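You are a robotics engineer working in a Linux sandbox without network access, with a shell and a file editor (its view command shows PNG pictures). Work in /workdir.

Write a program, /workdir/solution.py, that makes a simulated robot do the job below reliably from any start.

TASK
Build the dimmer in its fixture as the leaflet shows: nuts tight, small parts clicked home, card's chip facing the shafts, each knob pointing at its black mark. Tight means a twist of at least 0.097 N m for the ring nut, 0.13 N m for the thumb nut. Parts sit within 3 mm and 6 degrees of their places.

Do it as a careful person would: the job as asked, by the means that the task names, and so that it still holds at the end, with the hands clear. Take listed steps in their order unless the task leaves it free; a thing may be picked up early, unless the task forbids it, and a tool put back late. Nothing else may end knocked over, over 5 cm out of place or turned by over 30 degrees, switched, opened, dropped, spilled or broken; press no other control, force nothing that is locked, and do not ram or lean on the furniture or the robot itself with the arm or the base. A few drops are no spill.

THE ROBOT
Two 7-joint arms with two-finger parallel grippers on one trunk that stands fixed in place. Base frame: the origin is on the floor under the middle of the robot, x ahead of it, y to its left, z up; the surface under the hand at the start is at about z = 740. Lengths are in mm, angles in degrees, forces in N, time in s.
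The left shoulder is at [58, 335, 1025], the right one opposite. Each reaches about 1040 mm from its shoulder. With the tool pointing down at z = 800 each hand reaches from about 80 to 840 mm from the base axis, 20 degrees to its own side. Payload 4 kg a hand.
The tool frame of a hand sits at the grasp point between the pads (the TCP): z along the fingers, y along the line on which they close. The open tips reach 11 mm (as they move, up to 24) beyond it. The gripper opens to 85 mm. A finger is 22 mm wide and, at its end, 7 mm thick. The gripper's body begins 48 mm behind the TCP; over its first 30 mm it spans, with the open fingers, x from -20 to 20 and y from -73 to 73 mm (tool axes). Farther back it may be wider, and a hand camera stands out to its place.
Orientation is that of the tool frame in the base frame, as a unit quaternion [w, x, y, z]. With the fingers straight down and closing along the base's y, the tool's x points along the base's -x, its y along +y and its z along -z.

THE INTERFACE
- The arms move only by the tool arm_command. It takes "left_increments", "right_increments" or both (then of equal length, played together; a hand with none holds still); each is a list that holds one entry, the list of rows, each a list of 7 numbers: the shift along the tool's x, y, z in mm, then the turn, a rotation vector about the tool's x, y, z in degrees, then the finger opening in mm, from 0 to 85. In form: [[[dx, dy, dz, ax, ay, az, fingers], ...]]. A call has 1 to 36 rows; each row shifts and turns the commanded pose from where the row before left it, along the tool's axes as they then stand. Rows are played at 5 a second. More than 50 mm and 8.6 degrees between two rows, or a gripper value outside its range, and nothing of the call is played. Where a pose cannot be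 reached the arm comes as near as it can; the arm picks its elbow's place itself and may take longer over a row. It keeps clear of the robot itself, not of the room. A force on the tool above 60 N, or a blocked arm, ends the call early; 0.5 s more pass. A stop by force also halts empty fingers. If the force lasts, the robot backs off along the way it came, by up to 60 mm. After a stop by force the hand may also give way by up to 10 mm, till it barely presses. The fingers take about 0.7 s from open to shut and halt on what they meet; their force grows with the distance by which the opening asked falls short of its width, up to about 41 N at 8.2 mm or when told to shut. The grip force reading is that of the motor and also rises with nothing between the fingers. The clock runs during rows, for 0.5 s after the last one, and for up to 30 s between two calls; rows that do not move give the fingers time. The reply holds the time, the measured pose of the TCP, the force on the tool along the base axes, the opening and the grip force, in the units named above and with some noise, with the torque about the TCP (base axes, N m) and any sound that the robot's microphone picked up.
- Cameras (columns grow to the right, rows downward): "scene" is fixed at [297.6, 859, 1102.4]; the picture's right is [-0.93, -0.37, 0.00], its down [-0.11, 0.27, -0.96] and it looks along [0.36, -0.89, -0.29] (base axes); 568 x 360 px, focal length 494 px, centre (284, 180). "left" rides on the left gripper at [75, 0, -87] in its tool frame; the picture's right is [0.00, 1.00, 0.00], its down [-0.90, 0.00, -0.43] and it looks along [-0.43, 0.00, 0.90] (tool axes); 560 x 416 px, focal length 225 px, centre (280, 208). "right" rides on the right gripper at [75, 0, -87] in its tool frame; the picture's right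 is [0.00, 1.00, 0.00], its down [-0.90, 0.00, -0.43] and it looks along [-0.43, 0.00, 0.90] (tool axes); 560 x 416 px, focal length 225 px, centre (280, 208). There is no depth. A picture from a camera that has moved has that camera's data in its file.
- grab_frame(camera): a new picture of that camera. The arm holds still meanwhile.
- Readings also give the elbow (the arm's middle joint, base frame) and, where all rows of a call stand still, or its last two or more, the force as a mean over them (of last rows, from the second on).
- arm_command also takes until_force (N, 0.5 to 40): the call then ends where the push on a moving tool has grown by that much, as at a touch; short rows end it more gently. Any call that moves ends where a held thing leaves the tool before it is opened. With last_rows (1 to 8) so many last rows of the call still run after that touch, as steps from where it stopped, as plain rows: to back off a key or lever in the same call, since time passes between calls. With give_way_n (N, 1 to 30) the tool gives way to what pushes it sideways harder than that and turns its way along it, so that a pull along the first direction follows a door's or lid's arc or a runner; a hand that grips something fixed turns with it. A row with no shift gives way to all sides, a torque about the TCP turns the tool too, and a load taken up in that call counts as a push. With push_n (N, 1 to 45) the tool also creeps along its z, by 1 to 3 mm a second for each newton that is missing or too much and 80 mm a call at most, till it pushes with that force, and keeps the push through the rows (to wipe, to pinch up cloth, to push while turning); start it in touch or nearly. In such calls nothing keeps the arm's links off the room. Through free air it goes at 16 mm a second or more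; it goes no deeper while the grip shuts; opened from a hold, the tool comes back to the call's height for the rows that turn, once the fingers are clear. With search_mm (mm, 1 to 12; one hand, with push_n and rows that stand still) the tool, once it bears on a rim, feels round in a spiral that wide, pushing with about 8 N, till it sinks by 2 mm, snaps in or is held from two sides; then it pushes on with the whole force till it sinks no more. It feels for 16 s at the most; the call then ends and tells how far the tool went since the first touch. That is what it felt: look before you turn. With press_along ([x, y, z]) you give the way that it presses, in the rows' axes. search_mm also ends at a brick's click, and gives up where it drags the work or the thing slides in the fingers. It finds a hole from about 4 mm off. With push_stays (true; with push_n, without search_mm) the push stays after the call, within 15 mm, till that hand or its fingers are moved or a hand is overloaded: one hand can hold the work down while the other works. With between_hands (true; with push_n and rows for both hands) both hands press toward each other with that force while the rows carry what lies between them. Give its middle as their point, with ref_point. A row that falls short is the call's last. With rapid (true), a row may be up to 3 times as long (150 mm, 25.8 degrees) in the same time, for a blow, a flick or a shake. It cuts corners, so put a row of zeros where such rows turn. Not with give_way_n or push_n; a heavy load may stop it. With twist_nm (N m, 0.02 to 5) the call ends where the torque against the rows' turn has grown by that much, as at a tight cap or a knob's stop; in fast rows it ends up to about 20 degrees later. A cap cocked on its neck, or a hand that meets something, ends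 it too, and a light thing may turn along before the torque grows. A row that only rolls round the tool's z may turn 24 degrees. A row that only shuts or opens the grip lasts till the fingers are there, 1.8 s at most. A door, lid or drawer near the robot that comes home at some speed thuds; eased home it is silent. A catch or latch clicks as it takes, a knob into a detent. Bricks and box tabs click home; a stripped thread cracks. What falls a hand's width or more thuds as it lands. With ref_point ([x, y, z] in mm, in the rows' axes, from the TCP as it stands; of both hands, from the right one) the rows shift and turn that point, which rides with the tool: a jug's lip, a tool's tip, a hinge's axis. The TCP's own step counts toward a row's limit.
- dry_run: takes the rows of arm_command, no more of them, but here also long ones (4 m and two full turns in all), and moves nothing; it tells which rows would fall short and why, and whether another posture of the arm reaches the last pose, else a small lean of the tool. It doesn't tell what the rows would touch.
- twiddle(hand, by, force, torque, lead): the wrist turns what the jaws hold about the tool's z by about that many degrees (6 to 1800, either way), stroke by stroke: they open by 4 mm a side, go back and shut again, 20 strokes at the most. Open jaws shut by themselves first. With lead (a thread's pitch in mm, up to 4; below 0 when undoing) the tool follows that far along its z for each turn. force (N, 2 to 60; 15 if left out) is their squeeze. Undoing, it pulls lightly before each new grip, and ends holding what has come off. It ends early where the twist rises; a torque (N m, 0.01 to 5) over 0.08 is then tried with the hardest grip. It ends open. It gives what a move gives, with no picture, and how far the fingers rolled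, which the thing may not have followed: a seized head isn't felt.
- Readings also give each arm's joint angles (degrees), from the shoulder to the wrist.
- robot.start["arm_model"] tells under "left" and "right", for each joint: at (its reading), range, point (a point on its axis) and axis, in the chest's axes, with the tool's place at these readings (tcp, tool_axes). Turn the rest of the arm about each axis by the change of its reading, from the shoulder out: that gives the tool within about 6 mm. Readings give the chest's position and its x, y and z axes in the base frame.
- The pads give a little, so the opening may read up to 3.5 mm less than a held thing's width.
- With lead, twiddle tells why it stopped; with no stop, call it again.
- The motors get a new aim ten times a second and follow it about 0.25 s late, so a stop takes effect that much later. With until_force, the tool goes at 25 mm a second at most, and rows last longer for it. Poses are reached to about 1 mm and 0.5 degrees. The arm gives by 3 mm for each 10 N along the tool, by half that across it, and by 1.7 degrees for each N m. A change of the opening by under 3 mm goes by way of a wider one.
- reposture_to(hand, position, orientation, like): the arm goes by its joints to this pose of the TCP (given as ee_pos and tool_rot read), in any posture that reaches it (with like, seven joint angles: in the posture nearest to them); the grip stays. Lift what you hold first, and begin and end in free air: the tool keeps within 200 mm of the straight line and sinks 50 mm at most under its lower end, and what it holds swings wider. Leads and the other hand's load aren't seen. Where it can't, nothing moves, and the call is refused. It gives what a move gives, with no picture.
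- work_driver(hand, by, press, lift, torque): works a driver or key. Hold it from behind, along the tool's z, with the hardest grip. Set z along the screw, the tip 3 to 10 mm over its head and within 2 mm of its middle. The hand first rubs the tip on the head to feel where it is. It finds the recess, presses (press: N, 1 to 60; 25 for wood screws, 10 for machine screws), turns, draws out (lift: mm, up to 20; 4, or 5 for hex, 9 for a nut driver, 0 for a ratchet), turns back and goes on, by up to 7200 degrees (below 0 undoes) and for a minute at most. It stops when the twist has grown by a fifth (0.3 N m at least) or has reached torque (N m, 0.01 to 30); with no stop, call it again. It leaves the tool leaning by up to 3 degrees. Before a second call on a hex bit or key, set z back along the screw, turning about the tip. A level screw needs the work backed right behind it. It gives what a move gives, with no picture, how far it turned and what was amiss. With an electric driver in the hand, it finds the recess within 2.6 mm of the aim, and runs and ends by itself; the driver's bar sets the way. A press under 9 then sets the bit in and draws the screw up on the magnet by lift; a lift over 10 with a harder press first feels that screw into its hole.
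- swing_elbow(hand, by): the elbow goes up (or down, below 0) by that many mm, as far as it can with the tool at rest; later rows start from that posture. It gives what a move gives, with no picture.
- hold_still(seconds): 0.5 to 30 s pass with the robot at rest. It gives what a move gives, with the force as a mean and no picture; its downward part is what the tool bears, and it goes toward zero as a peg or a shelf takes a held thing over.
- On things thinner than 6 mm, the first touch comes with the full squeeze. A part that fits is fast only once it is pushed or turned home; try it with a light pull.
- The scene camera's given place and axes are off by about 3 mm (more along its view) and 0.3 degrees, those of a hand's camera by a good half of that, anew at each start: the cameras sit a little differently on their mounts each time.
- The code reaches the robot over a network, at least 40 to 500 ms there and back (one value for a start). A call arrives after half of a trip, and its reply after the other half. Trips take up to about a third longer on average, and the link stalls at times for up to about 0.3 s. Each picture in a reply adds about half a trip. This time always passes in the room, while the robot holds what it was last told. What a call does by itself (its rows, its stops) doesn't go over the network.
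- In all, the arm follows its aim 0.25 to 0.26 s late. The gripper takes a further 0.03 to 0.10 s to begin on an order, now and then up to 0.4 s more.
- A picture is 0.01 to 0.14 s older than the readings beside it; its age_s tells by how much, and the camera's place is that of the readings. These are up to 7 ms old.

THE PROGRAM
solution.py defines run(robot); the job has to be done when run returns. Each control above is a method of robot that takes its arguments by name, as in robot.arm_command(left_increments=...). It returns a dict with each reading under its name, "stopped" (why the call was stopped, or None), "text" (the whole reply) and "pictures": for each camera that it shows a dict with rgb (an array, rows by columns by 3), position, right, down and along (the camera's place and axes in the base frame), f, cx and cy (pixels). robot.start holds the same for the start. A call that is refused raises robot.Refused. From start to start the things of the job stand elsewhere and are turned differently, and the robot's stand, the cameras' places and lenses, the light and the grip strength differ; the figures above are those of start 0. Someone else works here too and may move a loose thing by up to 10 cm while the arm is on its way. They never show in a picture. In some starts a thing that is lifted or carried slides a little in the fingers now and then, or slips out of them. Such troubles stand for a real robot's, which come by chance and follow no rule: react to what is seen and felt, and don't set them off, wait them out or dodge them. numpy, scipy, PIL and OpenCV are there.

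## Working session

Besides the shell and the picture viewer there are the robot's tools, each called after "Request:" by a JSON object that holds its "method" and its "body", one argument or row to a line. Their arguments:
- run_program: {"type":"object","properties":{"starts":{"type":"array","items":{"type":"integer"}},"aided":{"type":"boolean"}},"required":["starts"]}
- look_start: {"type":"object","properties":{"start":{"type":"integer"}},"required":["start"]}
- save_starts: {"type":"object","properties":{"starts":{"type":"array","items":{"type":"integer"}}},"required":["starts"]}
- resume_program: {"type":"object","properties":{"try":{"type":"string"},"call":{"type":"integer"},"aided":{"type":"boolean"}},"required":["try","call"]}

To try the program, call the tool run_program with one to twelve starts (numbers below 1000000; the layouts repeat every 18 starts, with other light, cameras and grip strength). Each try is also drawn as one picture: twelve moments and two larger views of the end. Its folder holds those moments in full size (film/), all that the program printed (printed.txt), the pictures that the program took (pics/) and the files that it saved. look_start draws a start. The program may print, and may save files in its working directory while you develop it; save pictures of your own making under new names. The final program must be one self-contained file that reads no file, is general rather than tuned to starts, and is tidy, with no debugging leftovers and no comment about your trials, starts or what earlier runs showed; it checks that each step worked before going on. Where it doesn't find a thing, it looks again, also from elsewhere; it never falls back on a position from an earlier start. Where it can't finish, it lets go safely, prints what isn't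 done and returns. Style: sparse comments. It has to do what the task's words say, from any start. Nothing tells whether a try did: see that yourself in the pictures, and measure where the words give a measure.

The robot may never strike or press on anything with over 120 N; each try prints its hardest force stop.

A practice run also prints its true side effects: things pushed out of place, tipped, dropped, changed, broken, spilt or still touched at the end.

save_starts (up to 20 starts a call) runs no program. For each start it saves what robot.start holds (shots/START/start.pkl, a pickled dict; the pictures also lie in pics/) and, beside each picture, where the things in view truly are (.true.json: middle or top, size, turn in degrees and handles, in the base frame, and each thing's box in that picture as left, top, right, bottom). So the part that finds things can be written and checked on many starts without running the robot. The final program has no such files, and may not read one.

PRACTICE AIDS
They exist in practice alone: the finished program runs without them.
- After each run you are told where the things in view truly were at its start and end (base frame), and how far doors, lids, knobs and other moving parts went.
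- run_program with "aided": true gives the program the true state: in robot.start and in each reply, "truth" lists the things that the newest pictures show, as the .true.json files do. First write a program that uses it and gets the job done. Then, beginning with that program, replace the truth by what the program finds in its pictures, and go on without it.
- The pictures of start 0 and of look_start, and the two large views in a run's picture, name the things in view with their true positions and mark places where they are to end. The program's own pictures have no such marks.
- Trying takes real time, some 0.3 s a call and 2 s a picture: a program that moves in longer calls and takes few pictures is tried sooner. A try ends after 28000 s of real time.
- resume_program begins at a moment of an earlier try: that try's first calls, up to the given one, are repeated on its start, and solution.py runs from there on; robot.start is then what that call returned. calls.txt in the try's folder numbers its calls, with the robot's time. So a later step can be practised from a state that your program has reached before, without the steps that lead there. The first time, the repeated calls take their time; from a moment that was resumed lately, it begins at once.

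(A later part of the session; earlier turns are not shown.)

```bash
cd /workdir && cat src/f_job.py
```

```text
# ---------------------------------------------------------------- the job

@dataclasses.dataclass(eq=False)
class Step:
    """A part and its seat on the base part; rim is the height over the seat at which it first can touch."""
    name: str
    kind: Kind
    base: Kind
    seat: np.ndarray
    rim: float
    push: float = 0.0
    thread: float = 0.0
    pitch: float = 0.0
    torque: float = 0.0

    @property
    def top(self):
        return self.kind.shape.bounds[1][2]


MARK = 135.0
CLICKS = ("snap", "click")
COVER_STEP = Step("cover", cover_kind, fixture_kind, flat(0, 0, 14), 55)
STEPS = [
    Step("board", board_kind, fixture_kind, flat(0, 0, 20), 7),
    Step("relay", relay_kind, board_kind, flat(13, 40, 2.5), 4.5, push=18),
    Step("card", card_kind, board_kind, flat(13, 0, 2), 5.3, push=14),
    Step("fuse", fuse_kind, board_kind, flat(12, -40.6, 9.5), 6.5, push=26),
    COVER_STEP,
    *[Step(f"{side} thumb nut", thumb_kind, fixture_kind, flat(0, y, 44), 13, thread=4.8, pitch=0.8, torque=0.13)
      for side, y in (("left", STUD_Y), ("right", -STUD_Y))],
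    *[Step(f"ring nut of the {colour} channel", ring_kind, board_kind, flat(SHAFT_X, y, 24), 25,
           thread=5.4, pitch=0.9, torque=0.097) for colour, y in CHANNELS.items()],
    *[Step(f"{colour} lens", lens_kinds[colour], cover_kind, flat(LENS_X, y, 24), 6, push=12)
      for colour, y in CHANNELS.items()],
    *[Step(f"{colour} knob", knob_kinds[colour], board_kind, flat(SHAFT_X, y, 35, MARK), 14, push=15)
      for colour, y in CHANNELS.items()],
]
IN_TRAY = {card_kind: flat(25, 45, 4), fuse_kind: flat(24.5, -45, 15.3)}
# Places to look from, beside the fixture: x, y outward, height, yaw, lean.
STATIONS = [(-50, 215, 160, 10, 0), (50, 215, 150, 179, 25), (-95, 125, 160, -15, 0), (70, 335, 150, 170, 25),
            (-75, 345, 160, 35, 0), (70, 125, 150, 190, 30)]
FIXTURE_VIEWS = [(30, 50, 95, 0, 30), (20, 50, 110, 0, 0), (-10, 40, 110, 90, 0), (-30, 50, 110, 179, 12)]
PARK = (-120, 400, 160, 170, 0)


class Job:
    def __init__(self, robot):
        self.robot = robot
        self.arms = [Arm(robot, name) for name in ("left", "right")]
        self.middle = BENCH
        self.built, self.loose, self.views = [Thing(fixture_kind, np.eye(4))], [], []
        self.in_tray, self.dismissed, self.lying, self.lost = set(IN_TRAY), [], [], {}
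        self.placed, self.dropped, self.wary, self.rolled = False, False, False, 0.0

    # ------------------------------------------------------------ moving

    def assembly(self, arm):
        return [Thing(thing.kind, arm.fixture @ thing.pose) for thing in self.built]

    @property
    def frame(self):
        """The fixture's pose for planning; each arm has its own, which differs a little."""
        return self.arms[0].fixture

    def heard(self, *sounds):
        return any(sound in arm.sounds for arm in self.arms for sound in sounds)

    def listen_anew(self):
        for arm in self.arms:
            arm.sounds = ""

    def other(self, arm):
        return self.arms[arm is self.arms[0]]

    def handiest(self, T):
        """The arm to work at this pose in the fixture's frame, and the place as that arm has it."""
        def cost(arm):
            tool = downward(apply(arm.fixture, T[:3, 3]) + Z * 25)
            return max(arm.stretch(tool), 715) + apart(arm.now, tool) / 100

        arm = min(self.arms, key=cost)
        return arm, apply(arm.fixture, T[:3, 3])

    def station(self, arm, x, y, height, yaw, lean):
        return arm.eased(downward(self.middle + (x, y * arm.side, height), yaw * arm.side, lean))

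    def headroom(self, arm, T, P):
        """How far the tool has to rise from T for its points P to pass over everything."""
        P = apply(T, P)
        least = 86 if not arm.load else 24 if any(thing.kind is cover_kind for thing in self.built) else 34
        rise = self.middle[2] + least - P[:, 2].min()
        for thing in self.assembly(arm) + self.loose if arm.load else ():
            Q, (low, high) = apply(inv(thing.ground), P), thing.kind.shape.bounds
            over = ((Q > low - 22) & (Q < high + 22))[:, :2].all(1)
            if over.any():
                rise = max(rise, thing.skin[:, 2].max() + 12 - P[over, 2].min())
        return rise

    def route(self, arm, target):
        """Up, across at a safe height and down again, keeping away from the leaflet behind the fixture."""
        corners = []
        if apart(arm.aim, target) > 60:
            corners = [shifted(T, -X * max(T[0, 3] - self.middle[0] - 40, 0)) for T in (arm.aim, target)]
        path = arm.path([*corners, target], 17 if arm.load else 28)
        P = gripper(round(max(arm.width, arm.fingers))).skin[::3]
        if arm.load:
            P = np.vstack([P, apply(arm.load.pose, arm.load.kind.shape.skin)])
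        heights = np.array([T[2, 3] + self.headroom(arm, arm.eased(T, REACH + 2), P) for T in path])
        steps = abs(np.subtract.outer(*[np.arange(len(path))] * 2))
        heights = (heights - 12 * np.maximum(steps - 1, 0)).max(1)
        if not arm.load:
            heights = np.maximum(heights, [T[2, 3] for T in path])
        return [arm.eased(pose((*T[:2, 3], z), T[:3, :3]), REACH + 2) for T, z in zip(path, heights)]

    def travel(self, arm, target, fingers=None):
        """Takes the tool to the target, or with a load to a place above it; the other hand keeps away."""
        other = self.other(arm)
        if apart(other.now, self.station(other, *PARK)) > 40:
            self.travel_alone(other, self.station(other, *PARK))
        self.travel_alone(arm, target, fingers)

    def travel_alone(self, arm, target, fingers=None):
        way = self.route(arm, target)
        reply = arm.go(*way, *[target] * (not arm.load), fingers=fingers, speed=21 if arm.load else 32, rest=3)
        self.check_grip(arm)
        if reply["stopped"] or apart(arm.now, target) > 12:
            raise Trouble(f"the {arm.name} hand did not get to its place: {reply['stopped']}")

    def both_to(self, station):
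        moves = {}
        for arm in self.arms:
            target = self.station(arm, *station)
            moves[arm] = arm.rows(self.route(arm, target) + [target], 85)
        together(moves, rest=3)

    # ------------------------------------------------------------ looking

    def find_fixture(self):
        pictures = self.robot.start["pictures"]
        views = [View(arm.eye, pictures[arm.name], arm.width) for arm in self.arms]
        views.append(View(Eye(pictures["scene"], np.eye(4)), pictures["scene"]))
        for station in STATIONS:
            for T, _ in slab_guesses(fixture_kind, views, BENCH, 1):
                self.middle = T[:3, 3]
                if all(self.calibrate(arm, T) for arm in self.arms):
                    self.middle = np.mean([arm.fixture[:3, 3] for arm in self.arms], 0)
                    return
            self.middle = BENCH
            self.both_to(station)
            views = views[-4:] + [arm.look() for arm in self.arms]
        raise Trouble("the fixture was not found")

    def calibrate(self, arm, T):
        views = []
        for station in FIXTURE_VIEWS:
            self.travel(arm, self.station(arm, *station))
            views.append(arm.look())
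        arm.fixture = calibrate(arm.eye, T, views)
        return arm.fixture is not None

    def large(self, arm):
        return self.assembly(arm) + [thing for thing in self.loose if thing.kind.large]

    def survey(self, wanted):
        """Looks over the bench from one pair of places after another, till a part of this kind is seen."""
        self.loose, self.views, seen = [], [], []
        if wanted.large and self.wary:
            seen += self.look_round(*self.handiest(np.eye(4)), 170)
        elif wanted in self.lost:
            seen += self.look_round(*self.handiest(flat(*self.lost[wanted][:2, 3], 0)), 110)
        for k in range(0, len(STATIONS), 2):
            views = []
            for station in STATIONS[k:k + 2]:
                self.both_to(station)
                views += [arm.look() for arm in self.arms]
            self.views, seen = self.views or views, seen + views
            for kind in (tray_kind, cover_kind, board_kind):
                if all(thing.kind is not kind for thing in self.built + self.loose):
                    self.loose += self.large_part(kind, views, seen if kind is wanted and self.wary else ())
            self.note(find_small(views, self.middle, self.large(self.arms[0])))
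            if not self.candidates(wanted) and not wanted.large:
                self.note(self.fallen(wanted, seen, lambda p: on_bench(p, self.middle)))
            if self.candidates(wanted):
                return
        self.in_tray, self.dismissed = set(IN_TRAY), []
        raise Trouble(f"no {wanted.name} was found")

    def large_part(self, kind, views, after_fall):
        """The part, if it lies flat in the views or askew in those taken after a fall."""
        others = self.large(self.arms[0])
        found = find_large(kind, views, self.middle, others)
        score = found.score if found else 0
        if after_fall and score < 0.7:
            askew = find_askew(kind, after_fall, self.middle, others)
            if askew.score > max(score + 0.05, 0.52):
                return [askew]
        return [found] if score > 0.45 else []

    def fallen(self, kind, views, near):
        """Parts of this kind in any position, where nothing else is known to stand."""
        arm = self.arms[0]
        taken = [thing for thing in self.assembly(arm) + self.loose if not thing.kind.large and thing.score > 0.75]

        def vacant(p):
            return near(p) and clearance(p[None], taken) > 3

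        return find_fallen(kind, views, self.middle, self.large(arm), vacant)

    def note(self, things):
        """Takes up what was seen. Where a part's ends look alike, which is which is remembered."""
        for thing in things:
            if thing.kind is ring_kind or thing.kind.shape is KNOB and thing.lies and not thing.inverted:
                if any(apart(thing.pose, T) < 25 and thing.pose[:3, 2] @ T[:3, 2] < -0.5 for T in self.lying):
                    thing.turn_over()
                self.lying += [thing.pose] if thing.lies else []
        self.loose = [old for old in self.loose if old.kind.large
                      or all(apart(old.ground, new.ground) > 12 for new in things)] + things

    def slots(self, kind):
        return [thing.pose @ IN_TRAY[kind] for thing in self.loose if thing.kind is tray_kind]

    def candidates(self, kind):
        if kind in self.in_tray:
            return [Thing(kind, slot) for slot in self.slots(kind)]
        return [thing for thing in self.loose if thing.kind is kind and thing.score > 0.5
                and all(apart(thing.pose, T) > 20 for T in self.dismissed)]

    def look_round(self, arm, p, height=75):
        """Pictures of the place p from up to three sides."""
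        for yaw in (180, 110, 250):
            tool = arm.eased(downward(p + Z * height, arm.bearing(p) + yaw))
            rise = max(self.headroom(arm, tool, gripper(85).skin) - 6, 0)
            self.travel(arm, arm.eased(shifted(tool, unit(tool[:3, 0] * (1, 1, 0)) * -25 + Z * rise)), 85)
            yield arm.look()

    def look_closely(self, arm, thing):
        """Renews what is known of the things around the part, and returns it as it now stands."""
        kind, view = thing.kind, arm.look()
        in_tray = kind in self.in_tray
        for old in [old for old in self.loose if old.kind.large and apart(old.pose, thing.pose) < 100]:
            self.loose.remove(old)
            needed = old.kind is (tray_kind if in_tray else kind)
            new = settle_on(old, [view], self.large(arm))
            if new.score < 0.5 and needed:
                new = find_large(old.kind, [view], self.middle, self.large(arm))
            self.loose += [new] if new and new.score > 0.45 else [] if needed else [old]
        self.loose = [other for other in self.loose if other is not thing]

        def near(p):
            return np.linalg.norm(p[:2] - thing.at[:2]) < 150

        def nearest():
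            found = [new for new in self.candidates(kind) if near(new.at)]
            return min(found, key=lambda new: apart(new.pose, thing.pose), default=None)

        self.note(find_small([view], self.middle, self.large(arm), near))
        seen = nearest()
        if in_tray and seen and (kind is card_kind or kind in self.lost) and not in_holder(view, seen):
            self.in_tray.discard(kind)
            in_tray = seen = None
        sure = seen and seen.score > 0.7 and apart(seen.pose, thing.pose) < 12 and not thing.fall and not self.wary
        if not (sure or in_tray or kind.large):
            self.loose = [other for other in self.loose if other is not seen]
            found = self.fallen(kind, [view, *self.look_round(arm, (seen or thing).at)], near)
            self.note([dataclasses.replace(new, seer=arm) for new in found])
            seen = nearest()
        return seen

    # ------------------------------------------------------------ planning

    def obstacles(self, thing):
        stored = [other for kind in self.in_tray - {thing.kind} for other in self.candidates(kind)]
        return self.assembly(self.arms[0]) + [other for other in self.loose if other is not thing] + stored

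    def meeting(self, taker, hold):
        """The part's pose for a handover: both hands lean alike, each from its own side, above everything."""
        half = between(hold.tool[:3, 2], -Z) / 2
        ways = [rot(X * -half * taker.side) @ Z, rot(X * half * taker.side) @ -Z]
        R = Rotation.align_vectors(ways, [Z, hold.tool[:3, 2]])[0].as_matrix()
        low = apply(pose(R=R) @ hold.tool, gripper(round(hold.width)).skin)[:, 2].min()
        return pose((np.clip(self.middle[0] - 110, 480, 560), self.middle[1], self.middle[2] + 90 - low), R)

    def plan(self, thing, goals, before=None):
        """How to bring the part to one of the goals; one that lies goes from hand to hand."""
        kind, here = thing.kind, self.obstacles(before or thing)
        fixed = [part for part in self.assembly(self.arms[0]) if (kind, part.kind) != (fuse_kind, card_kind)]
        if not thing.lies:
            return choose(self.arms, kind.grips, thing.pose, goals, here, fixed)
        best = Plan()
        for giver, hold in itertools.product(self.arms, stub_grips(thing)):
            taker, opening = self.other(giver), hold.width + SPARE
            T = self.meeting(taker, hold)
            cost = hold.cost + posture_cost(giver, thing.pose @ hold.tool, opening, here)
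            if cost < best.cost and giver.reaches(T @ hold.tool):
                ends = goals if kind is card_kind else turned(pose(T[:3, 3]), range(0, 360, 90))
                then = choose([taker], high_grips(kind, hold), T, ends, [(gripper(round(hold.width)), T @ hold.tool)],
                              fixed)
                if cost + then.cost < best.cost:
< truncated lines 302-505 >
...s card_kind and not thing.fall else []
        for T in itertools.chain(slots, (spot @ thing.rest for spot in self.free_spots(thing))):
            if posture_cost(arm, shifted(T, Z * 8) @ inv(arm.load.pose), arm.held + SPARE, others) < 14:
                self.put_down(arm, T)
                self.in_tray |= {card_kind} if any(T is slot for slot in slots) else set()
                return
        raise Trouble(f"there is no free place for the {thing.kind.name}")

    def put_down(self, arm, T):
        tool = T @ inv(arm.load.pose)
        self.travel(arm, tool)
        arm.go(shifted(tool, Z * 14), speed=5, until_force=4)
        if not arm.reply["stopped"]:
            arm.go(shifted(tool, -Z * 10), speed=1.5, until_force=3)
        self.note([arm.load.kind.at_rest(T, self.middle[2])])
        self.let_go(arm)

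    def let_go(self, arm, far=45, way=Z):
        arm.load = None
        arm.grip(min(arm.width + RELEASE, 85))
        arm.go(shifted(arm.aim, way * 6), arm.eased(shifted(arm.aim, way * far), REACH + 2), speed=10, rest=3)

    # ------------------------------------------------------------ fitting

    def see_load(self, arm):
        """Finds out whether the part has slid or turned in the fingers."""
        view = arm.look()
        kind, T = arm.load.kind, view.tool @ arm.load.pose
        frame = flat(*apply(view.tool, Z * 18), heading(cross(view.tool[:3, 1], Z)))
        tipped = [frame @ pose(R=rot(Y * a)) @ inv(frame) @ T for a in (range(-8, 9) if kind.large else [0])]
        U = sweep(kind.shape, tipped, -np.outer(np.arange(0, 12 if kind.large else 6, 0.5), Z), [view])[0]
        loose = (1, 0, 4, 0, 3, 0.5) if kind.large else (0.3, 0, 4, 0, 0, 0)
        U = fit(kind.shape, T, [view], loose, frame=frame, start=U)
        gain = support(kind.shape, U, [view])[0] - support(kind.shape, T, [view])[0]
        if kind.large and gain > -0.05 or kind is not fuse_kind and gain > 0.15 and T[2, 3] - U[2, 3] > 2.5:
            arm.load.pose = inv(view.tool) @ U
        if kind.shape is KNOB:
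            angle, clearly = pointer(view, view.tool @ arm.load.pose)
            if clearly > 0.2 and abs(wrap(angle - heading(T[:3, 0]))) > 3.5:
                raise Trouble(f"the {kind.name} points another way than it did")

    def insert(self, arm, step, seat):
        """Brings the held part onto its seat, a nut onto its thread, the fuse into the mouth of its clips."""
        self.travel(arm, seat @ inv(arm.load.pose))
        for attempt, aside in enumerate((0, 0, 1.5, -1.5, 3, -3) if step.kind is fuse_kind else (0, 0, 0)):
            arm.settle(arm.eased(shifted(seat @ inv(arm.load.pose), Z * (step.rim + 9)), REACH + 2), 1.5, 2,
                       speed=5, until_force=5)
            self.check_grip(arm)
            self.see_load(arm)
            tool = shifted(seat, X * aside) @ inv(arm.load.pose)
            arm.settle(arm.eased(shifted(tool, Z * (step.rim + 3)), REACH + 4), 0.6, 3, speed=3)
            if step.rim > 40:
                arm.go(shifted(tool, Z * 30), speed=4, until_force=4, rest=2)
            arm.go(shifted(tool, -Z * 2.5), speed=1.5, until_force=4)
            self.check_grip(arm)
            if step.kind is ring_kind and not attempt and arm.at[2] < tool[2, 3] + 2:
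                arm.load.turn_over()
                raise Trouble(f"the {step.name} slid over its thread: it is upside down")
            sunk = tool[2, 3] + step.thread + (5.3 if step.kind is fuse_kind else 1.5)
            if not self.heard(*CLICKS) and step.kind is not fuse_kind and (step.push or arm.at[2] > sunk):
                arm.play([arm.still()] * 3, push_n=step.push or 9, search_mm=2.5 + 1.5 * attempt,
                         press_along=[float(v) for v in -arm.now[2, :3]])
                self.check_grip(arm)
            if self.heard(*CLICKS) or arm.at[2] < sunk and step.kind not in (relay_kind, card_kind):
                return
            arm.go(shifted(arm.aim, Z * (tool[2, 3] + step.rim + 4 - arm.aim[2, 3])), speed=4)
        raise Trouble(f"the {step.name} did not go into its place")

    def seats(self, step):
        seat = self.frame @ next(thing for thing in self.built if thing.kind is step.base).pose @ step.seat
        return turned(seat, range(0, 360, 360 if step.kind.shape is KNOB else step.kind.period or 15))

    def place(self, step, plan):
        kind, arm, seat = step.kind, plan.arm, plan.arm.fixture @ inv(self.frame) @ plan.goal
        self.listen_anew()
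        self.insert(arm, step, seat)
        if kind is fuse_kind:  # the fingers have room to open only above the card
            rise = seat[2, 3] + step.rim - (arm.aim @ arm.load.pose)[2, 3]
            arm.settle(shifted(arm.aim, Z * rise), 0.6, 3, speed=2)
        self.let_go(arm)
        if kind.large:
            view, others = arm.look(), self.assembly(arm)
            seat = fit(kind.shape, seat, [view], (0.5, 0.5, 0, 0, 0, 0.3), others=others)
            if support(kind.shape, seat, [view], others)[0] < 0.45:
                raise Trouble(f"the {step.name} does not sit as it should")
        self.count_in(arm, kind, seat)

    def count_in(self, arm, kind, seat):
        self.built.append(Thing(kind, inv(arm.fixture) @ seat))
        self.placed, self.rolled = True, 0.0

    def unplace(self):
        thing = self.built.pop()
        self.lost[thing.kind], self.placed = thing.pose, False

    def look_at_seat(self, step):
        """Counts a small part as placed if it has dropped right onto its seat."""
        seat, shape = inv(self.frame) @ self.seats(step)[0], step.kind.shape
        if not step.kind.large and apart(self.lost[step.kind], seat) < 25:
            arm, p = self.handiest(seat)
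            views, others, seat = list(self.look_round(arm, p)), self.assembly(arm), arm.fixture @ seat
            shifts = lattice((-1, 0, 1), (-1, 0, 1), step.thread + np.arange(0, min(step.rim - 1.5, 5), 0.5))
            seen = judge(Thing(step.kind, sweep(shape, [seat], shifts, views, others)[0]), views, others)
            if support(*seen, views, others)[0] > 0.5 and (seen.score > 0.3 or step.kind is ring_kind):
                self.count_in(arm, step.kind, seat)
                self.listen_anew()

    def press_home(self, step):
        """Presses on the part with the shut finger tips, and tells whether it is home."""
        arm, p = self.handiest(self.built[STEPS.index(step) + 1].pose)
        tool = arm.over(p + Z * step.top, 180, 0)
        self.travel(arm, arm.eased(shifted(tool, Z * 45)), 0)
        arm.settle(shifted(tool, Z * 10), speed=5, until_force=5)
        self.listen_anew()
        arm.go(shifted(tool, -Z * 4), speed=1.5, until_force=3)
        if arm.reply["stopped"] and not self.heard(*CLICKS):
            arm.go(shifted(tool, -Z * (GIVE * step.push + 3)), speed=1.5, until_force=step.push)
        home = self.heard(*CLICKS) or abs(arm.at[2] - tool[2, 3]) < 1.5
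        arm.go(shifted(arm.aim, Z * 8), speed=4)
        arm.go(arm.eased(shifted(tool, Z * 45), REACH + 2), speed=10, rest=3)
        arm.grip(40)
        return home

    def shows_part(self):
        """Whether the last part's colour is seen in its place, if need be from several sides."""
        thing = self.built[-1]
        arm, p = self.handiest(thing.pose)
        shares = (silhouette(view, thing.kind, arm.fixture @ thing.pose) or 0
                  for view in itertools.chain([arm.look()], self.look_round(arm, p, 90)))
        return any(share > (0.15 if thing.kind.shape is LENS else 0.35) for share in shares)

    def screw_down(self, step):
        """Turns a nut till the twist has twice risen to well over the least that is asked."""
        arm, p = self.handiest(self.built[-1].pose)
        width, yaw, full = step.kind.grips[0].width, arm.bearing(p) + 255, 360 * step.thread / step.pitch
        p, stiff, stops = p + Z * (2.5 if step.kind is ring_kind else 4.5), False, 0
        self.travel(arm, arm.eased(arm.over(p + Z * 45, yaw, width)), width + SPARE)
        for stroke in range(12):
            up = max(step.thread - step.pitch * self.rolled / 360, 1.0)
            arm.settle(arm.over(p + Z * up, yaw, width), 0.7, 3, fingers=width + SPARE, speed=5, until_force=5)
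            if arm.reply["stopped"]:
                raise Trouble(f"the fingers did not get round the {step.name}")
            if not stroke:
                margin = float(np.clip(arm.grip(0)[arm.name + "_grasp_force"] / 22, 1.25, 1.5))
                if abs(arm.width - width) > 2:
                    self.unplace()
                    raise Trouble(f"the {step.name} is not on its thread")
                arm.grip(width + SPARE)
            crossed = stiff and self.rolled < 0.7 * full
            way, turn = (-1, 150) if crossed else (1, 60 if stiff else 900 if self.rolled < full + 360 else 360)
            reply = arm.read(self.robot.twiddle(hand=arm.name, by=way * turn, lead=way * step.pitch,
                                                torque=step.torque * margin))
            arm.aim, arm.fingers = arm.now, min(arm.width, 85)
            self.rolled += way * abs(reply["fingers rolled"])
            stiff = not crossed and any(words in (reply["stopped"] or "") for words in ("torque asked", "too hard"))
            if stiff:
                stops += 1
            elif self.rolled < full:
                stops = 0
            else:
                margin = max(margin - 0.05, 1.1)  # weak fingers slip before the twist gets that high
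            if stops > 1:
                return self.let_go(arm)
        raise Trouble(f"the {step.name} did not come tight")

    def check_pointer(self, step):
        """A fitted knob cannot be turned: one that is off its mark is pulled off and set on anew."""
        seat = self.built[-1].pose
        arm, p = self.handiest(seat)
        readings = (pointer(view, arm.fixture @ seat) for view in self.look_round(arm, p, 70))
        angle = next((angle for angle, clearly in readings if clearly > 0.2), None)
        if angle is None:
            raise Trouble(f"the pointer of the {step.name} was not seen")
        off = wrap(angle - heading((arm.fixture @ seat)[:3, 0]))
        if abs(off) < 4.8:
            return
        seat, others = turned(seat, [off])[0], self.assembly(self.arms[0])[:-1]
        plan = choose(self.arms, step.kind.grips, self.frame @ seat, self.seats(step), others, others)
        if plan.arm:
            arm, knob = plan.arm, Thing(step.kind, plan.arm.fixture @ seat)
            self.travel(arm, arm.eased(shifted(knob.pose @ plan.grip.tool, Z * 42)), plan.grip.width + SPARE)
            self.grasp(arm, knob, plan.grip, Z)
            self.listen_anew()
            arm.go(shifted(arm.aim, Z * 8), speed=2, until_force=25, rest=2)
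            if self.heard("pop"):
                self.unplace()
                arm.go(shifted(arm.aim, Z * (step.rim + 4)), speed=2)
                self.place(step, plan)
            else:
                arm.go(knob.pose @ plan.grip.tool, speed=1.5, until_force=15, rest=2)
                self.let_go(arm)
        raise Trouble(f"the {step.name} was {off:.0f} degrees off its mark")

    def do(self, step):
        pressed = self.placed
        if self.dropped and not self.placed:
            self.look_at_seat(step)
        self.dropped = False
        if not self.placed:
            self.place(step, self.fetch(step.kind, self.seats(step)))
        popped = self.heard("pop")
        if step.thread:
            self.screw_down(step)
        elif step.push:
            home = self.heard(*CLICKS) or self.press_home(step)
            if not self.shows_part() or pressed and not home:
                self.unplace()
                raise Trouble(f"the {step.name} is not in its place")
            if not home:
                raise Trouble(f"the {step.name} did not click home")
        if popped or self.heard("pop"):
            self.mend(step)
        if step.kind.shape is KNOB:
            self.check_pointer(step)
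        self.placed, self.dismissed = False, []

    def mend(self, step):
        """Something has popped out of its catch: presses on each part that lies open."""
        for earlier in itertools.takewhile(lambda earlier: not earlier.kind.large, STEPS[STEPS.index(step)::-1]):
            if earlier.push and not self.press_home(earlier):
                raise Trouble(f"the {earlier.name} has come loose")

    # ------------------------------------------------------------ recovering

    def retreat(self, arm, always=False):
        """Opens a hand and takes it away from the bench or from the other hand."""
        if np.linalg.norm(arm.at - self.other(arm).at) < 120:
            self.let_go(arm, 35, -arm.now[:3, 2])
        elif always or arm.at[2] < self.middle[2] + 110:
            self.let_go(arm, 35)

    def abandon(self, arm):
        """Lets go of a part that is no longer held as it was; one that still hangs in the fingers is lowered first."""
        self.lost[arm.load.kind], self.dropped = inv(arm.fixture) @ arm.now @ arm.load.pose, True
        if arm.width > 1.2:
            arm.go(shifted(arm.aim, Z * (self.middle[2] + 25 - arm.at[2])), speed=3, until_force=3)
        self.retreat(arm, always=True)

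    def back_off(self):
        """Puts down what a hand still holds, and raises the hands."""
        for arm in self.arms:
            if arm.load and arm.grip(0)[arm.name + "_width"] < (arm.held - 2.5 if arm.load.kind.large else 1.2):
                self.abandon(arm)
        for arm in sorted(self.arms, key=lambda arm: arm.load is not None):
            if arm.load:
                arm.held = arm.width
                arm.go(arm.eased(shifted(arm.aim, Z * 5), REACH + 2), speed=4)
            else:
                self.retreat(arm)
            if arm.cramped:
                arm.go_home()
            if arm.load:
                self.set_aside(arm)
        self.loose = []

    def persist(self, name, action, *arguments):
        """Tries an action a few times, backing off after each failure."""
        for attempt in range(8):
            self.wary = attempt > 0
            try:
                if self.wary:
                    self.back_off()
                return action(*arguments)
            except Exception as trouble:
                print(f"{name}: {trouble}")
        raise Trouble(f"gave up on the {name}")

    def withdraw(self):
        try:
            self.back_off()
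            self.both_to(PARK)
        except Exception as trouble:
            print(f"withdrawing: {trouble}")
            for arm in self.arms:
                if arm.load:
                    self.abandon(arm)
                self.retreat(arm)


def run(robot):
    job, left = Job(robot), list(STEPS)
    try:
        job.persist("fixture", job.find_fixture)
        while left:
            job.persist(left[0].name, job.do, left[0])
            left.pop(0)
    except Trouble as trouble:
        print(f"{trouble}; not done:", ", ".join(step.name for step in left))
    job.withdraw()
```

```bash
cd /workdir && sed -n 300,510p src/f_job.py
```

```text
                              fixed)
                if cost + then.cost < best.cost:
                    best = Plan(cost + then.cost, giver, hold, T, then)
        return best

    def free_spots(self, thing):
        """Level poses on the bench at which the survey showed nothing but bench, the handiest first."""
        low, high = thing.kind.shape.bounds if thing.kind.large else np.outer((-1, 1), (22, 22, 0))
        P = lattice(np.arange(low[0] - 16, high[0] + 20, 8), np.arange(low[1] - 16, high[1] + 20, 8), [0])
        cells, share = seen_from_above(self.views, ("bench",), self.middle, 0)
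        own = thing.kind.shape.distance(apply(inv(thing.pose), cells.reshape(-1, 3))).reshape(share.shape) < 6
        free, spots, large = (share > 0.3) | own, [], thing.kind.large
        for other in self.loose:
            if other is not thing and not other.kind.large:
                free &= np.linalg.norm(cells - other.at, axis=2) > 14
        for x, y, yaw in lattice(range(-180, 161, 20), range(-400, 381, 20), range(0, 180, 15 if large else 45)):
            T = flat(*self.middle + (x, y, 0), yaw)
            i, j = np.rint((apply(T, P) - cells[0, 0])[:, :2].T / CELL).astype(int)
            if free[i.clip(0, free.shape[0] - 1), j.clip(0, free.shape[1] - 1)].all():
                spots += turned(T, (0, 180))
        near = thing.pose if large else pose(self.middle - X * 110)
        spots.sort(key=lambda T: apart(T, near) + 5 * max(
            min(np.linalg.norm((T[:3, 3] - arm.shoulder)[:2]) for arm in self.arms) - 640, 0))
        alike = 25 if thing.kind.period or thing.lies or thing.kind.shape is KNOB else 180
        kept = []
        for T in spots:
            if len(kept) < 60 and all(apart(T, U) > 50 or between(T[:3, 0], U[:3, 0]) > alike for U in kept):
                kept.append(T)
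                yield T

    def plan_stop(self, thing, goals):
        """A plan for setting the part down where it can be gripped anew."""
        here, best = self.obstacles(thing), Plan()
        rough, fall = rough_grips(thing, self.middle[2], here), thing.fall if thing.lies else 0
        attitude = rest = thing.kind.rests[fall]
        if any(grip.makeshift for grip in rough):
            under = flat(*thing.centre[:2], thing.skin[:, 2].min() - 3, heading(thing.ground[:3, 0]))
            attitude = inv(under) @ thing.pose
        for tried, spot in enumerate(self.free_spots(thing)):
            if self.plan(Thing(thing.kind, spot @ rest, fall=fall), goals, thing).cost < 18:
                plan = choose(self.arms, rough, thing.pose, [spot @ attitude], here, here)
                best = min(best, plan, key=lambda plan: plan.cost)
            if best.cost < 12 + tried / 2:
                break
        return best

    def plan_tipping(self, thing):
        """A plan for letting the part go nearly a quarter turn closer to upright, or else for moving it."""
        here, spots, best = self.obstacles(thing), list(self.free_spots(thing))[:32], Plan()
        starts = turned(thing.pose, range(0, 360, thing.kind.period or 45)) if thing.inverted else [thing.pose]
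        for turn, above, choices in ((75, 7, corner_grips(thing)), (0, 3, rough_grips(thing, self.middle[2], here))):
            end = pose(R=rot(Y * -turn)) @ thing.rest
            end = shifted(end, Z * (above - apply(end, thing.kind.shape.skin)[:, 2].min()))
            for T in starts if best.cost > 30 else ():
                plan = choose(self.arms, choices, T, [spot @ end for spot in spots], here, here)
                if plan.cost < best.cost:
                    best, thing.pose = plan, T
        return best

    def plan_nudge(self, thing):
        """A plan for the shut finger tips to push over a part on edge, or to drag one toward free room."""
        here, best = self.obstacles(thing), Plan()
        top, front = np.append(thing.centre[:2], thing.skin[:, 2].max()), heading(thing.pose[:3, 0])
        angles = range(0, 360, 180 if thing.on_edge and thing.kind is card_kind else 20)
        for arm, angle, side in itertools.product(self.arms, angles, (-90, 90)):
            way = around(front + angle)
            tool = arm.over(top - way * 15 * thing.on_edge, front + angle + side, 0)
            cost = sum(posture_cost(arm, shifted(tool, way * far), 0, here) / 2
                       + (25 - clearance(thing.centre[None] + way * far, here, 25)) / 2 for far in (0, 12, 25))
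            if cost < best.cost:
                best = Plan(cost, arm, Grip(inv(thing.pose) @ tool, 0, 0, True), shifted(thing.pose, way * 25))
        return best

    def next_move(self, thing, goals):
        """What to move next and how, and whether that takes the part to one of the goals."""
        kind, direct = thing.kind, None
        if thing.on_edge and all(apart(thing.pose, slot) > 4 for slot in self.slots(kind)):
            return thing, self.plan_nudge(thing), False
        if thing.askew:
            plan = self.plan_stop(thing, goals)
        elif thing.inverted or thing.lies and not kind.stub:
            plan = self.plan_tipping(thing)
        else:
            plan = direct = self.plan(thing, goals)
            if plan.cost > 25 and kind not in self.in_tray:
                plan = min(plan, self.plan_stop(thing, goals), key=lambda plan: plan.cost)
        if plan.cost > 40 and thing.score > 0.6 and not kind.large and kind not in self.in_tray:
            plan = min(plan, self.plan_nudge(thing), key=lambda plan: plan.cost)
        for cover in self.candidates(cover_kind) if plan.arm is None and not kind.large else ():
            if 0 < clearance(thing.centre[None], [cover], 30) < 30 and thing.at[2] < cover.at[2] + 25:
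                return cover, self.plan_stop(cover, self.seats(COVER_STEP)), False
        return thing, plan, plan is direct

    # ------------------------------------------------------------ fetching

    def fetch(self, kind, goals):
        """Picks up a part of this kind with a grip that suits one of the goals; returns that plan."""
        for _ in range(12):
            if not self.candidates(kind):
                self.survey(kind)
            thing = min(self.candidates(kind), key=lambda thing: -thing.score if kind not in NUTS else
                        apart(thing.pose, goals[0]) - 2000 * min(thing.score, 0.7) + 500 * thing.lies)
            thing, plan, direct = self.next_move(thing, goals)
            if plan.arm is None:
                self.dismissed.append(thing.pose)
                raise Trouble(f"the {kind.name} is out of reach")
            arm, seen = plan.arm, self.approach(plan, thing)
            if seen is None:
                continue
            if not plan.grip.width:
                self.nudge(plan, seen)
                continue
            # A fuse that fell back may lie askew on its holder; it shows well only on the bench.
            unsure = kind is fuse_kind and kind in self.in_tray and self.wary
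            self.take(arm, seen, plan.grip)
            if plan.then:
                arm = self.hand_over(plan)
            if unsure or plan.then and kind is not card_kind:
                self.set_aside(arm)
            elif direct:
                return plan.then or plan
            else:
                self.put_down(arm, plan.goal)
        raise Trouble(f"the {kind.name} could not be picked up")

    def approach(self, plan, thing):
        """Hovers over the part and returns it as it now stands, unless that calls for another plan."""
        arm, kind, tool = plan.arm, thing.kind, thing.pose @ plan.grip.tool
        up = max(42, max(self.middle[2] + 56, thing.ground[2, 3] + 50) + tip_depth(plan.grip.width) - tool[2, 3])
        hover, opening = arm.eased(shifted(tool, Z * up)), min(plan.grip.width + 24, 85)
        self.travel(arm, hover, opening)
        if plan.grip.makeshift and thing.seer is arm:
            return thing
        seen = self.look_closely(arm, thing)
        if seen is None:
            self.dismissed += [thing.pose] if thing.score < 0.7 or self.wary and kind not in IN_TRAY else []
            return None
        if abs(seen.pose[2, 2]) > 0.9 and kind.period < 360 and (seen.fall or kind.shape is not KNOB):
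            turn = wrap(heading(thing.pose[:3, 0]) - heading(seen.pose[:3, 0]))
            seen.pose = turned(seen.pose, [180 * round(turn / 180) if kind.period else turn])[0]
        if apart(seen.ground, thing.ground) > 12 or np.linalg.norm(rotvec(inv(thing.pose) @ seen.pose)) > 15:
            return None
        cost = posture_cost(arm, seen.pose @ plan.grip.tool, plan.grip.width + SPARE, self.obstacles(seen))
        if plan.grip.makeshift or seen.askew or cost > plan.cost + 20:
            return None
        if arm.error(hover)[0] > 5:
            self.travel(arm, hover, opening)
        return seen

    def nudge(self, plan, thing):
        arm, tool, thing.seer = plan.arm, thing.pose @ plan.grip.tool, None
        arm.settle(shifted(tool, Z * 10), fingers=0, speed=5, until_force=5)
        if not arm.reply["stopped"]:
            arm.go(shifted(tool, -Z * 6), speed=1.5, until_force=3)
            arm.go(shifted(arm.aim, plan.goal[:3, 3] - thing.at), speed=3, until_force=10)
        self.let_go(arm)

    def grasp(self, arm, thing, grip, way):
        """Comes in against the direction way and shuts the fingers on the part."""
        tool, opening = thing.pose @ grip.tool, grip.width + SPARE
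        tips = apply(tool, Z * tip_depth(grip.width)) @ way - 11 * abs(tool[:3, 0] @ way)
        clear = min((thing.skin @ way).max() - tips + 4, (arm.at - tool[:3, 3]) @ way)
        arm.go(arm.eased(shifted(tool, way * clear), REACH + 2), fingers=opening, speed=5, rest=3, until_force=6)
        touch = 2.0 * (grip.makeshift or thing.kind is card_kind and thing.lies)
        if not arm.reply["stopped"]:
            arm.settle(shifted(tool, -way * touch), 0.9, 2, speed=5, until_force=5)
        if arm.error(tool)[0] > 2.5 + touch / 2:
            raise Trouble(f"the fingers did not get round the {thing.kind.name}")
        arm.grip(0)
        slack = 6 if grip.makeshift else {fuse_kind: 1.2, cover_kind: 5}.get(thing.kind, min(grip.width / 3, 2))
        if not (1.2 if grip.makeshift else grip.width - min(slack, 2.5)) < arm.width < grip.width + slack:
            width = arm.width
            arm.grip(max(opening, width + RELEASE))
            raise Trouble(f"the fingers closed to {width} mm on the {thing.kind.name}")
        miss = apply(inv(arm.now), tool[:3, 3]) * (1, 0, 1)
        arm.load = Thing(thing.kind, pose(miss) @ inv(grip.tool), fall=thing.fall if thing.lies else 0)
        arm.held = arm.width

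    def take(self, arm, thing, grip):
        self.in_tray.discard(thing.kind)
        self.grasp(arm, thing, grip, thing.ground[:3, 2])
        self.lying = [T for T in self.lying if apart(T, thing.pose) > 25]
        self.loose = [other for other in self.loose if other is not thing]
        arm.go(shifted(arm.aim, Z * 12), speed=4)
        self.check_grip(arm)

    def check_grip(self, arm):
        if arm.load and (arm.width < arm.held - 2.5 or "left the tool" in (arm.reply["stopped"] or "")):
            raise Trouble(f"the {arm.load.kind.name} slipped in the fingers or out of them")

    def hand_over(self, plan):
        giver, taker, grip = plan.arm, plan.then.arm, plan.then.grip
        self.travel(giver, plan.goal @ inv(giver.load.pose))
        giver.settle(plan.goal @ inv(giver.load.pose), speed=15)
        self.check_grip(giver)
        thing = Thing(giver.load.kind, giver.now @ giver.load.pose)
        self.travel_alone(taker, shifted(thing.pose @ grip.tool, thing.pose[:3, 2] * 50), grip.width + SPARE)
        self.grasp(taker, thing, grip, thing.pose[:3, 2])
        self.let_go(giver, 50, -giver.now[:3, 2])
        self.check_grip(taker)
        return taker

    def set_aside(self, arm):
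        """Puts the held part on a free piece of bench, or the upright card back into its slot."""
        thing, others = Thing(arm.load.kind, arm.now @ arm.load.pose, fall=arm.load.fall), self.obstacles(arm.load)
        slots = self.slots(card_kind) if thing.kind is card_kind and not thing.fall else []
        for T in itertools.chain(slots, (spot @ thing.rest for spot in self.free_spots(thing))):
            if posture_cost(arm, shifted(T, Z * 8) @ inv(arm.load.pose), arm.held + SPARE, others) < 14:
                self.put_down(arm, T)
                self.in_tray |= {card_kind} if any(T is slot for slot in slots) else set()
                return
```

```bash
cd /workdir && diff -r src_v26 src | grep -v '^diff' | head -150 | cut -c1-150 | grep -v '^> *$' | head -90; cat m36.py; cat d1.py | head -120
```

```text
127a128,131
>     @property
>     def on_edge(self):
>         return self.kind in (card_kind, fuse_kind) and np.ptp(self.skin[:, 2]) > 17
149,151c153,156
<     (SIDE, (90, 180)), 7, marks=((lattice((-0.9, 0.9), range(-9, 10, 2), [3]), ("yellow", "orange")),
<                                  (lattice([-2.9], range(-4, 5, 2), (12, 14)), ("dark", "pale", "other")),
<                                  (lattice([0.9], range(-4, 5, 2), (12, 14)), ("red",))))
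---
>     (SIDE, (90, 180), (90, 90)), 7,
>     marks=((lattice((-0.9, 0.9), range(-9, 10, 2), [3]), ("yellow", "orange")),
>            (lattice([-2.9], range(-4, 5, 2), (12, 14)), ("dark", "pale", "other")),
>            (lattice([0.9], range(-4, 5, 2), (12, 14)), ("red",))))
154c159
<     face=Shape().box(0, 0, 2.2, 12, -2.2, 2.2))
---
>     ((90, 90),), face=Shape().box(0, 0, 2.2, 12, -2.2, 2.2))
302c302,304
<     thing.score *= 0.6 + np.mean(marks) if marks and thing.fall else 1
---
>     thing.score *= 0.6 + np.mean(marks) if marks and thing.fall and not thing.on_edge else 1
>     if thing.on_edge and clearance(thing.centre[None], others) < 2:
>         thing.score = 0.0
24a25
> COVER_STEP = Step("cover", cover_kind, fixture_kind, flat(0, 0, 14), 55)
30c31
<     Step("cover", cover_kind, fixture_kind, flat(0, 0, 14), 55),
---
>     COVER_STEP,
220a222,224
>     def slots(self, kind):
>         return [thing.pose @ IN_TRAY[kind] for thing in self.loose if thing.kind is tray_kind]
223c227
<             return [Thing(kind, thing.pose @ IN_TRAY[kind]) for thing in self.loose if thing.kind is tray_kind]
---
>             return [Thing(kind, slot) for slot in self.slots(kind)]
354a359,392
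>     def plan_nudge(self, thing):
>         """A plan for the shut finger tips to push over a part on edge, or to drag one toward free room."""
>         here, best = self.obstacles(thing), Plan()
>         top, front = np.append(thing.centre[:2], thing.skin[:, 2].max()), heading(thing.pose[:3, 0])
>         angles = range(0, 360, 180 if thing.on_edge and thing.kind is card_kind else 20)
>         for arm, angle, side in itertools.product(self.arms, angles, (-90, 90)):
>             way = around(front + angle)
>             tool = arm.over(top - way * 15 * thing.on_edge, front + angle + side, 0)
>             cost = sum(posture_cost(arm, shifted(tool, way * far), 0, here) / 2
>                        + (25 - clearance(thing.centre[None] + way * far, here, 25)) / 2 for far in (0, 12, 25))
>             if cost < best.cost:
>                 best = Plan(cost, arm, Grip(inv(thing.pose) @ tool, 0, 0, True), shifted(thing.pose, way * 25))
>         return best
>     def next_move(self, thing, goals):
>         """What to move next and how, and whether that takes the part to one of the goals."""
>         kind, direct = thing.kind, None
>         if thing.on_edge and all(apart(thing.pose, slot) > 4 for slot in self.slots(kind)):
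>             return thing, self.plan_nudge(thing), False
>         if thing.askew:
>             plan = self.plan_stop(thing, goals)
>         elif thing.inverted or thing.lies and not kind.stub:
>             plan = self.plan_tipping(thing)
>         else:
>             plan = direct = self.plan(thing, goals)
>             if plan.cost > 25 and kind not in self.in_tray:
>                 plan = min(plan, self.plan_stop(thing, goals), key=lambda plan: plan.cost)
>         if plan.cost > 40 and thing.score > 0.6 and not kind.large and kind not in self.in_tray:
>             plan = min(plan, self.plan_nudge(thing), key=lambda plan: plan.cost)
>         for cover in self.candidates(cover_kind) if plan.arm is None and not kind.large else ():
>             if 0 < clearance(thing.centre[None], [cover], 30) < 30 and thing.at[2] < cover.at[2] + 25:
>                 return cover, self.plan_stop(cover, self.seats(COVER_STEP)), False
>         return thing, plan, plan is direct
364,374c402
<             if thing.askew:
<                 plan, direct = self.plan_stop(thing, goals), None
<             elif thing.inverted or thing.lies and not kind.stub:
<                 plan, direct = self.plan_tipping(thing), None
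<             else:
<                 plan = direct = self.plan(thing, goals)
<                 if plan.cost > 25 and kind not in self.in_tray:
<                     plan = min(plan, self.plan_stop(thing, goals), key=lambda plan: plan.cost)
<             for cover in self.candidates(cover_kind) if plan.arm is None and not kind.large else ():
<                 if 0 < clearance(thing.centre[None], [cover], 30) < 30 and thing.at[2] < cover.at[2] + 25:
<                     thing, plan = cover, self.plan_stop(cover, self.seats(STEPS[4]))
---
>             thing, plan, direct = self.next_move(thing, goals)
380a409,411
>             if not plan.grip.width:
>                 self.nudge(plan, seen)
>                 continue
388c419
<             elif plan is direct:
---
MODES={k:dict(skip=['relay','cover','nut','lens','knob'],seed=100,slip={'card':'ramp ramp','fuse':'ramp ramp'}) for k in range(18)}
import traceback as _tb, sys as _sys
_STARTS=[[526.8,242.2,1015.7],[432.0,157.5,1065.4],[521.7,151.5,1026.2],[489.4,236.3,1033.3],[504.6,201.8,1012.1],[508.2,192.6,1049.0],[425.1,632.6,1044.0],[474.8,264.2,1067.3],[478.9,256.8,1081.9],[429.9,162.4,1075.6],[442.1,126.4,1050.9],[489.4,236.1,1051.0],[470.6,271.4,1080.8],[486.9,241.4,1034.9],[466.1,279.4,1067.6],[516.3,169.4,1030.0],[515.1,173.5,993.0],[498.4,216.3,1058.8]]
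MODES={}
_mode={}
_truth=[None]
_seen={}
def _tname(n): return n.replace(' lamp','').replace('blue relay','relay').replace('dimmer ','').replace('red driver ','').replace('ceramic ','')
def _cmp(kind,T):
    c=apply(T,(kind.shape.bounds[0]+kind.shape.bounds[1])/2)
    L=[t for t in _truth[0] or [] if _tname(t['name'])==kind.name]
    if not L: return ''
    t=min(L,key=lambda t:np.linalg.norm(c-t['centre']))
    y=wrap(t['yaw']+(-135 if kind.shape is KNOB else 90)-heading(T[:3,0]))
    return f" TRUE d={np.round(t['centre']-c,1)} yaw={y if kind.period or kind.shape is KNOB else 0:.0f} tilt={t.get('tilt')}"
def _wrap(cls,name,after=None,before=None):
    f=getattr(cls,name)
    def g(*a,**k):
        t0=_tm.process_time(); b=before(*a,**k) if before else None
        r=f(*a,**k)
        if after: after(r,b,_tm.process_time()-t0,*a,**k)
        return r
    setattr(cls,name,g)
def _look2(self):
    r=self.robot.grab_frame(camera=self.name); _truth[0]=r.get('truth'); _seen.update({_tname(t['name']):[u for u in _truth[0] if u['name']==t['name']] for t in _truth[0] or []}); picture=r['pictures'][self.name]
    self.eye.mounts = self.eye.mounts[-14:] + [inv(self.now) @ camera_pose(picture)]
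    v=View(self.eye, picture, self.width); self.last=v
    _pk.dump(('meta',dict(arm=self.name,errors=self.eye.errors,mount=self.eye.mount,width=self.width,fixture=self.fixture,now=self.now,load=self.load and (self.load.kind.name,self.load.pose),
        built=[(t.kind.name,t.pose) for t in _job[0].built],loose=[(t.kind.name,t.pose,t.score) for t in _job[0].loose],caller=[f.name for f in _tb.extract_stack() if f.name not in ('g','_look2','<listcomp>','<genexpr>')][-3:]),None),self.robot.file); self.robot.file.flush()
    return v
Arm.look=_look2
_job=[None]
def _th(t): return (t.kind.name,*map(int,t.at[:2]),int(t.score*100))+((f'fall{t.fall}',) if t.fall else ())+(('askew',) if t.askew else ())
def _pl(p): return f'cost={p.cost:.1f}'+(f' {p.arm.name} w={p.grip.width:.1f} lean={between(p.grip.tool[:3,2],-Z):.0f}'+' MAKESHIFT'*p.grip.makeshift if p.arm else ' NONE')+(' then '+_pl(p.then) if p.then else '')
_wrap(Job,'calibrate',lambda r,b,dt,j,a,T: say('>> cal',a.name,r,six(a.fixture),a.eye.errors))
_wrap(Job,'survey',lambda r,b,dt,j,w: say('>> survey',w.name,f'{dt:.0f}s',[_th(t) for t in j.loose]))
_wrap(Job,'fallen',lambda r,b,dt,j,k,v,n: say('>> fallen',k.name,f'{dt:.0f}s',[str(_th(t))+_cmp(k,t.pose) for t in r]))
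_wrap(Job,'look_closely',lambda r,b,dt,j,a,t: say('>> hover',a.name,t.kind.name,f'{dt:.1f}s',None if r is None else f'{six(inv(t.pose)@r.pose)[[0,1,2,5]]} s={r.score:.2f} fall={r.fall}'+_cmp(t.kind,r.pose)))
_wrap(Job,'plan_stop',lambda r,b,dt,j,t,g: say('>> STOP plan',f'{dt:.0f}s',_pl(r),r.arm and six(r.goal)))
_wrap(Job,'approach',before=lambda j,p,t: say('>> plan',_th(t),_pl(p)))
_wrap(Job,'grasp',lambda r,b,dt,j,a,t,g,*w: say('>> grasp',a.name,t.kind.name,t.at,f'w={a.width} g={a.reply[a.name+"_grasp_force"]} yaw={a.split(t.pose@g.tool)[1]:.0f} stretch={a.stretch(t.pose@g.tool):.0f}'))
_wrap(Job,'see_load',lambda r,b,dt,j,a: say('>> inhand',a.load.pose[:3,3]-b[:3,3],rotvec(a.load.pose@inv(b)),'sup %.2f %d'%support(a.load.kind.shape,a.last.tool@a.load.pose,[a.last]),_cmp(a.load.kind,a.last.tool@a.load.pose)),lambda j,a:a.load.pose.copy())
_wrap(Job,'insert',lambda r,b,dt,j,a,s,T: say('>> insert',s.name,j.heard(*CLICKS),(a.now@a.load.pose)[:3,3]-T[:3,3],f"{a.reply['t']-b:.0f}s"),lambda j,a,*x:a.reply['t'])
_wrap(Job,'press_home',lambda r,b,dt,j,s: say('>> press_home',s.name,r))
_wrap(Job,'shows_part',lambda r,b,dt,j: say('>> shows',r,_cmp(j.built[-1].kind,j.arms[0].fixture@j.built[-1].pose)))
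_wrap(Job,'screw_down',lambda r,b,dt,j,s: say('>> screwed',s.name,j.rolled))
_wrap(Job,'hand_over',before=lambda j,p: say('>> HANDOVER',six(p.goal)))
_wrap(Job,'put_down',before=lambda j,a,T,*f: say('>> put_down',a.name,a.load.kind.name,six(T)))
_wrap(Job,'check_pointer',lambda r,b,dt,j,s: say('>> aimed',_cmp(s.kind,j.frame@j.built[-1].pose)))
_wrap(Job,'do',before=lambda j,s: say('>> ====',s.name,'t=',max(a.reply['t'] for a in j.arms),'call',j.robot.n,_tm.strftime('%H:%M:%S'),f'cpu={_tm.process_time():.0f}'))
_rng=np.random.default_rng(5)
def _drop(r,b,dt,j,a,t,g):
    d=_mode.get('drop',{})
    key=[k for k in d if k in t.kind.name]
    if key:
        tilt,high=d.pop(key[0]); say('>> DROP',t.kind.name,tilt,high)
        tip=apply(a.aim,Z*20); ax=a.aim[:3,1]*np.sign(cross(a.aim[:3,1],-Z)@unit(tip-a.shoulder))
        T=pose(tip+Z*high,rot(ax*tilt))@pose(-tip)@a.aim
        a.go(shifted(a.aim,Z*high),T,speed=15,rest=2); a.grip(a.width+14); a.go(shifted(a.aim,Z*40),rest=3); a.go(pose(a.aim[:3,3],rot(-ax*tilt)@a.aim[:3,:3]),fingers=0,rest=4); j.check_grip(a)
_wrap(Job,'take',_drop)
def _fall(j,a,s,seat):
    L=_mode.get('fall',{}).get(s.name)
    if L:
        dx,dy,yaw,low=L.pop(0); say('>> FALL',s.name,dx,dy,yaw,low)
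        tool=shifted(turned(seat,[yaw])[0],(dx,dy,0))@inv(a.load.pose); j.travel(a,tool)
        if low: a.go(shifted(a.aim,-Z*low),speed=5,until_force=4)
        a.grip(a.width+14); a.grip(0); j.check_grip(a); raise Trouble('dev: fell')
_wrap(Job,'insert',before=_fall)
def _slip(j,a,s,seat):
    how=_mode.get('slip',{}).pop(s.name,None)
    if how and ' ' in how: how,_mode['slip'][s.name]=how.split(' ',1)
    if not how: return
    tool=seat@inv(a.load.pose); o=j.other(a)
    if apart(o.now,j.station(o,*PARK))>40: j.travel_alone(o,j.station(o,*PARK))
    if how=='hover':
        j.travel(a,tool); a.go(a.eased(shifted(tool,Z*(s.rim+9+_rng.uniform(0,12)))),speed=5); a.grip(a.width+8)
    else:
        way=j.route(a,tool); rows=a.rows(way,speed=21); lift=np.array([T[2,3]-a.aim[2,3]+12 for T in a.path(way,21)[1:]])
        k=int(np.argmax(lift>min(_rng.uniform(25,75),lift.max()-3)))
        if how=='over': k=int(_rng.integers(min(k+2,len(rows)-1),len(rows)))
        rows=[list(r) for r in rows[:k+3]]
        for r in rows[k:]: r[6]=a.width+8
        a.play(rows)
    a.grip(0); say('>> SLIP',s.name,how,(a.at-j.middle).round(),a.width); j.check_grip(a); raise Trouble('dev: fell')
_wrap(Job,'insert',before=_slip)
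_wrap(Job,'large_part',lambda r,b,dt,j,k,v,w: w and say('>> large',k.name,f'{dt:.0f}s',[f'{six(t.pose)} s={t.score:.2f}'+_cmp(k,t.pose) for t in r]))
def _tip(j,thing):
    here,spots,best=j.obstacles(thing),list(j.free_spots(Thing(thing.kind,thing.ground@thing.kind.rests[1],fall=1)))[:32],Plan()
    end=pose(R=rot(Y*(80 if thing.rest[2,2]<.9 else 75)))@(thing.kind.rests[1+thing.kind.falls.index(SIDE)] if thing.fall else thing.rest); end=shifted(end,Z*(7-apply(end,thing.kind.shape.skin)[:,2].min()))
    for T in [thing.pose] if thing.fall else turned(thing.pose,range(0,360,thing.kind.period or 45)):
        plan=choose(j.arms,corner_grips(thing) if thing.lies or not thing.fall else on_floor(thing,grips(AXIS,17.4,3,1,(0,180),45)),T,[s@end for s in spots],here,here)
        if plan.cost<best.cost: best,thing.pose=plan,T
    say('>> DEV tip',_th(thing),_pl(best))
    seen=j.approach(best,thing)
    if seen is None: return
    if not seen.fall: seen.pose=flat(*seen.at,heading(thing.pose[:3,0]))
    j.take(best.arm,seen,best.grip); j.put_down(best.arm,best.goal); return 1
def _invert(j,kind,goals):
    key=[k for k in _mode.get('invert',[]) if k in kind.name]
    if not key: return
    _mode['invert'].remove(key[0]); n=0; at=None
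    try:
        for _ in range(6):
            if not j.candidates(kind): j.survey(kind)
            thing=min(j.candidates(kind),key=lambda t:apart(t.pose,goals[0] if at is None else at))
            if thing.inverted or n==(1 if 'side' in _mode and key[0] in _mode['side'] else 2): break
            if kind.shape is KNOB and not thing.fall: thing.pose=flat(*thing.at,0); _a=j.approach; j.approach=lambda p,t:(j.travel(p.arm,p.arm.eased(shifted(t.pose@p.grip.tool,Z*45)),45),j.look_closely(p.arm,t))[1]
            if _tip(j,thing): n+=1; at=j.loose[-1].pose
            j.__dict__.pop('approach',None)
    except Exception: say('>> DEV failed',_tb.format_exc()[-300:]); j.__dict__.pop('approach',None)
    j.back_off(); j.lying=[]; say('>> DEV done')
    if at is not None: _near[0]=at
_near=[None]
_cand=Job.candidates
def _cand2(j,kind):
    c=_cand(j,kind)
    return ([t for t in c if apart(t.pose,_near[0])<40] or c) if _near[0] is not None else c
Job.candidates=_cand2
_wrap(Job,'fetch',lambda *a:_near.__setitem__(0,None),_invert)
_wrap(Job,'plan_tipping',lambda r,b,dt,j,t: say('>> TIP plan',f'{dt:.0f}s',_pl(r),r.arm and six(r.goal)))
_wrap(Job,'nudge',before=lambda j,p,t: say('>> NUDGE',_th(t),_pl(p),p.goal[:3,3]-t.at))
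```

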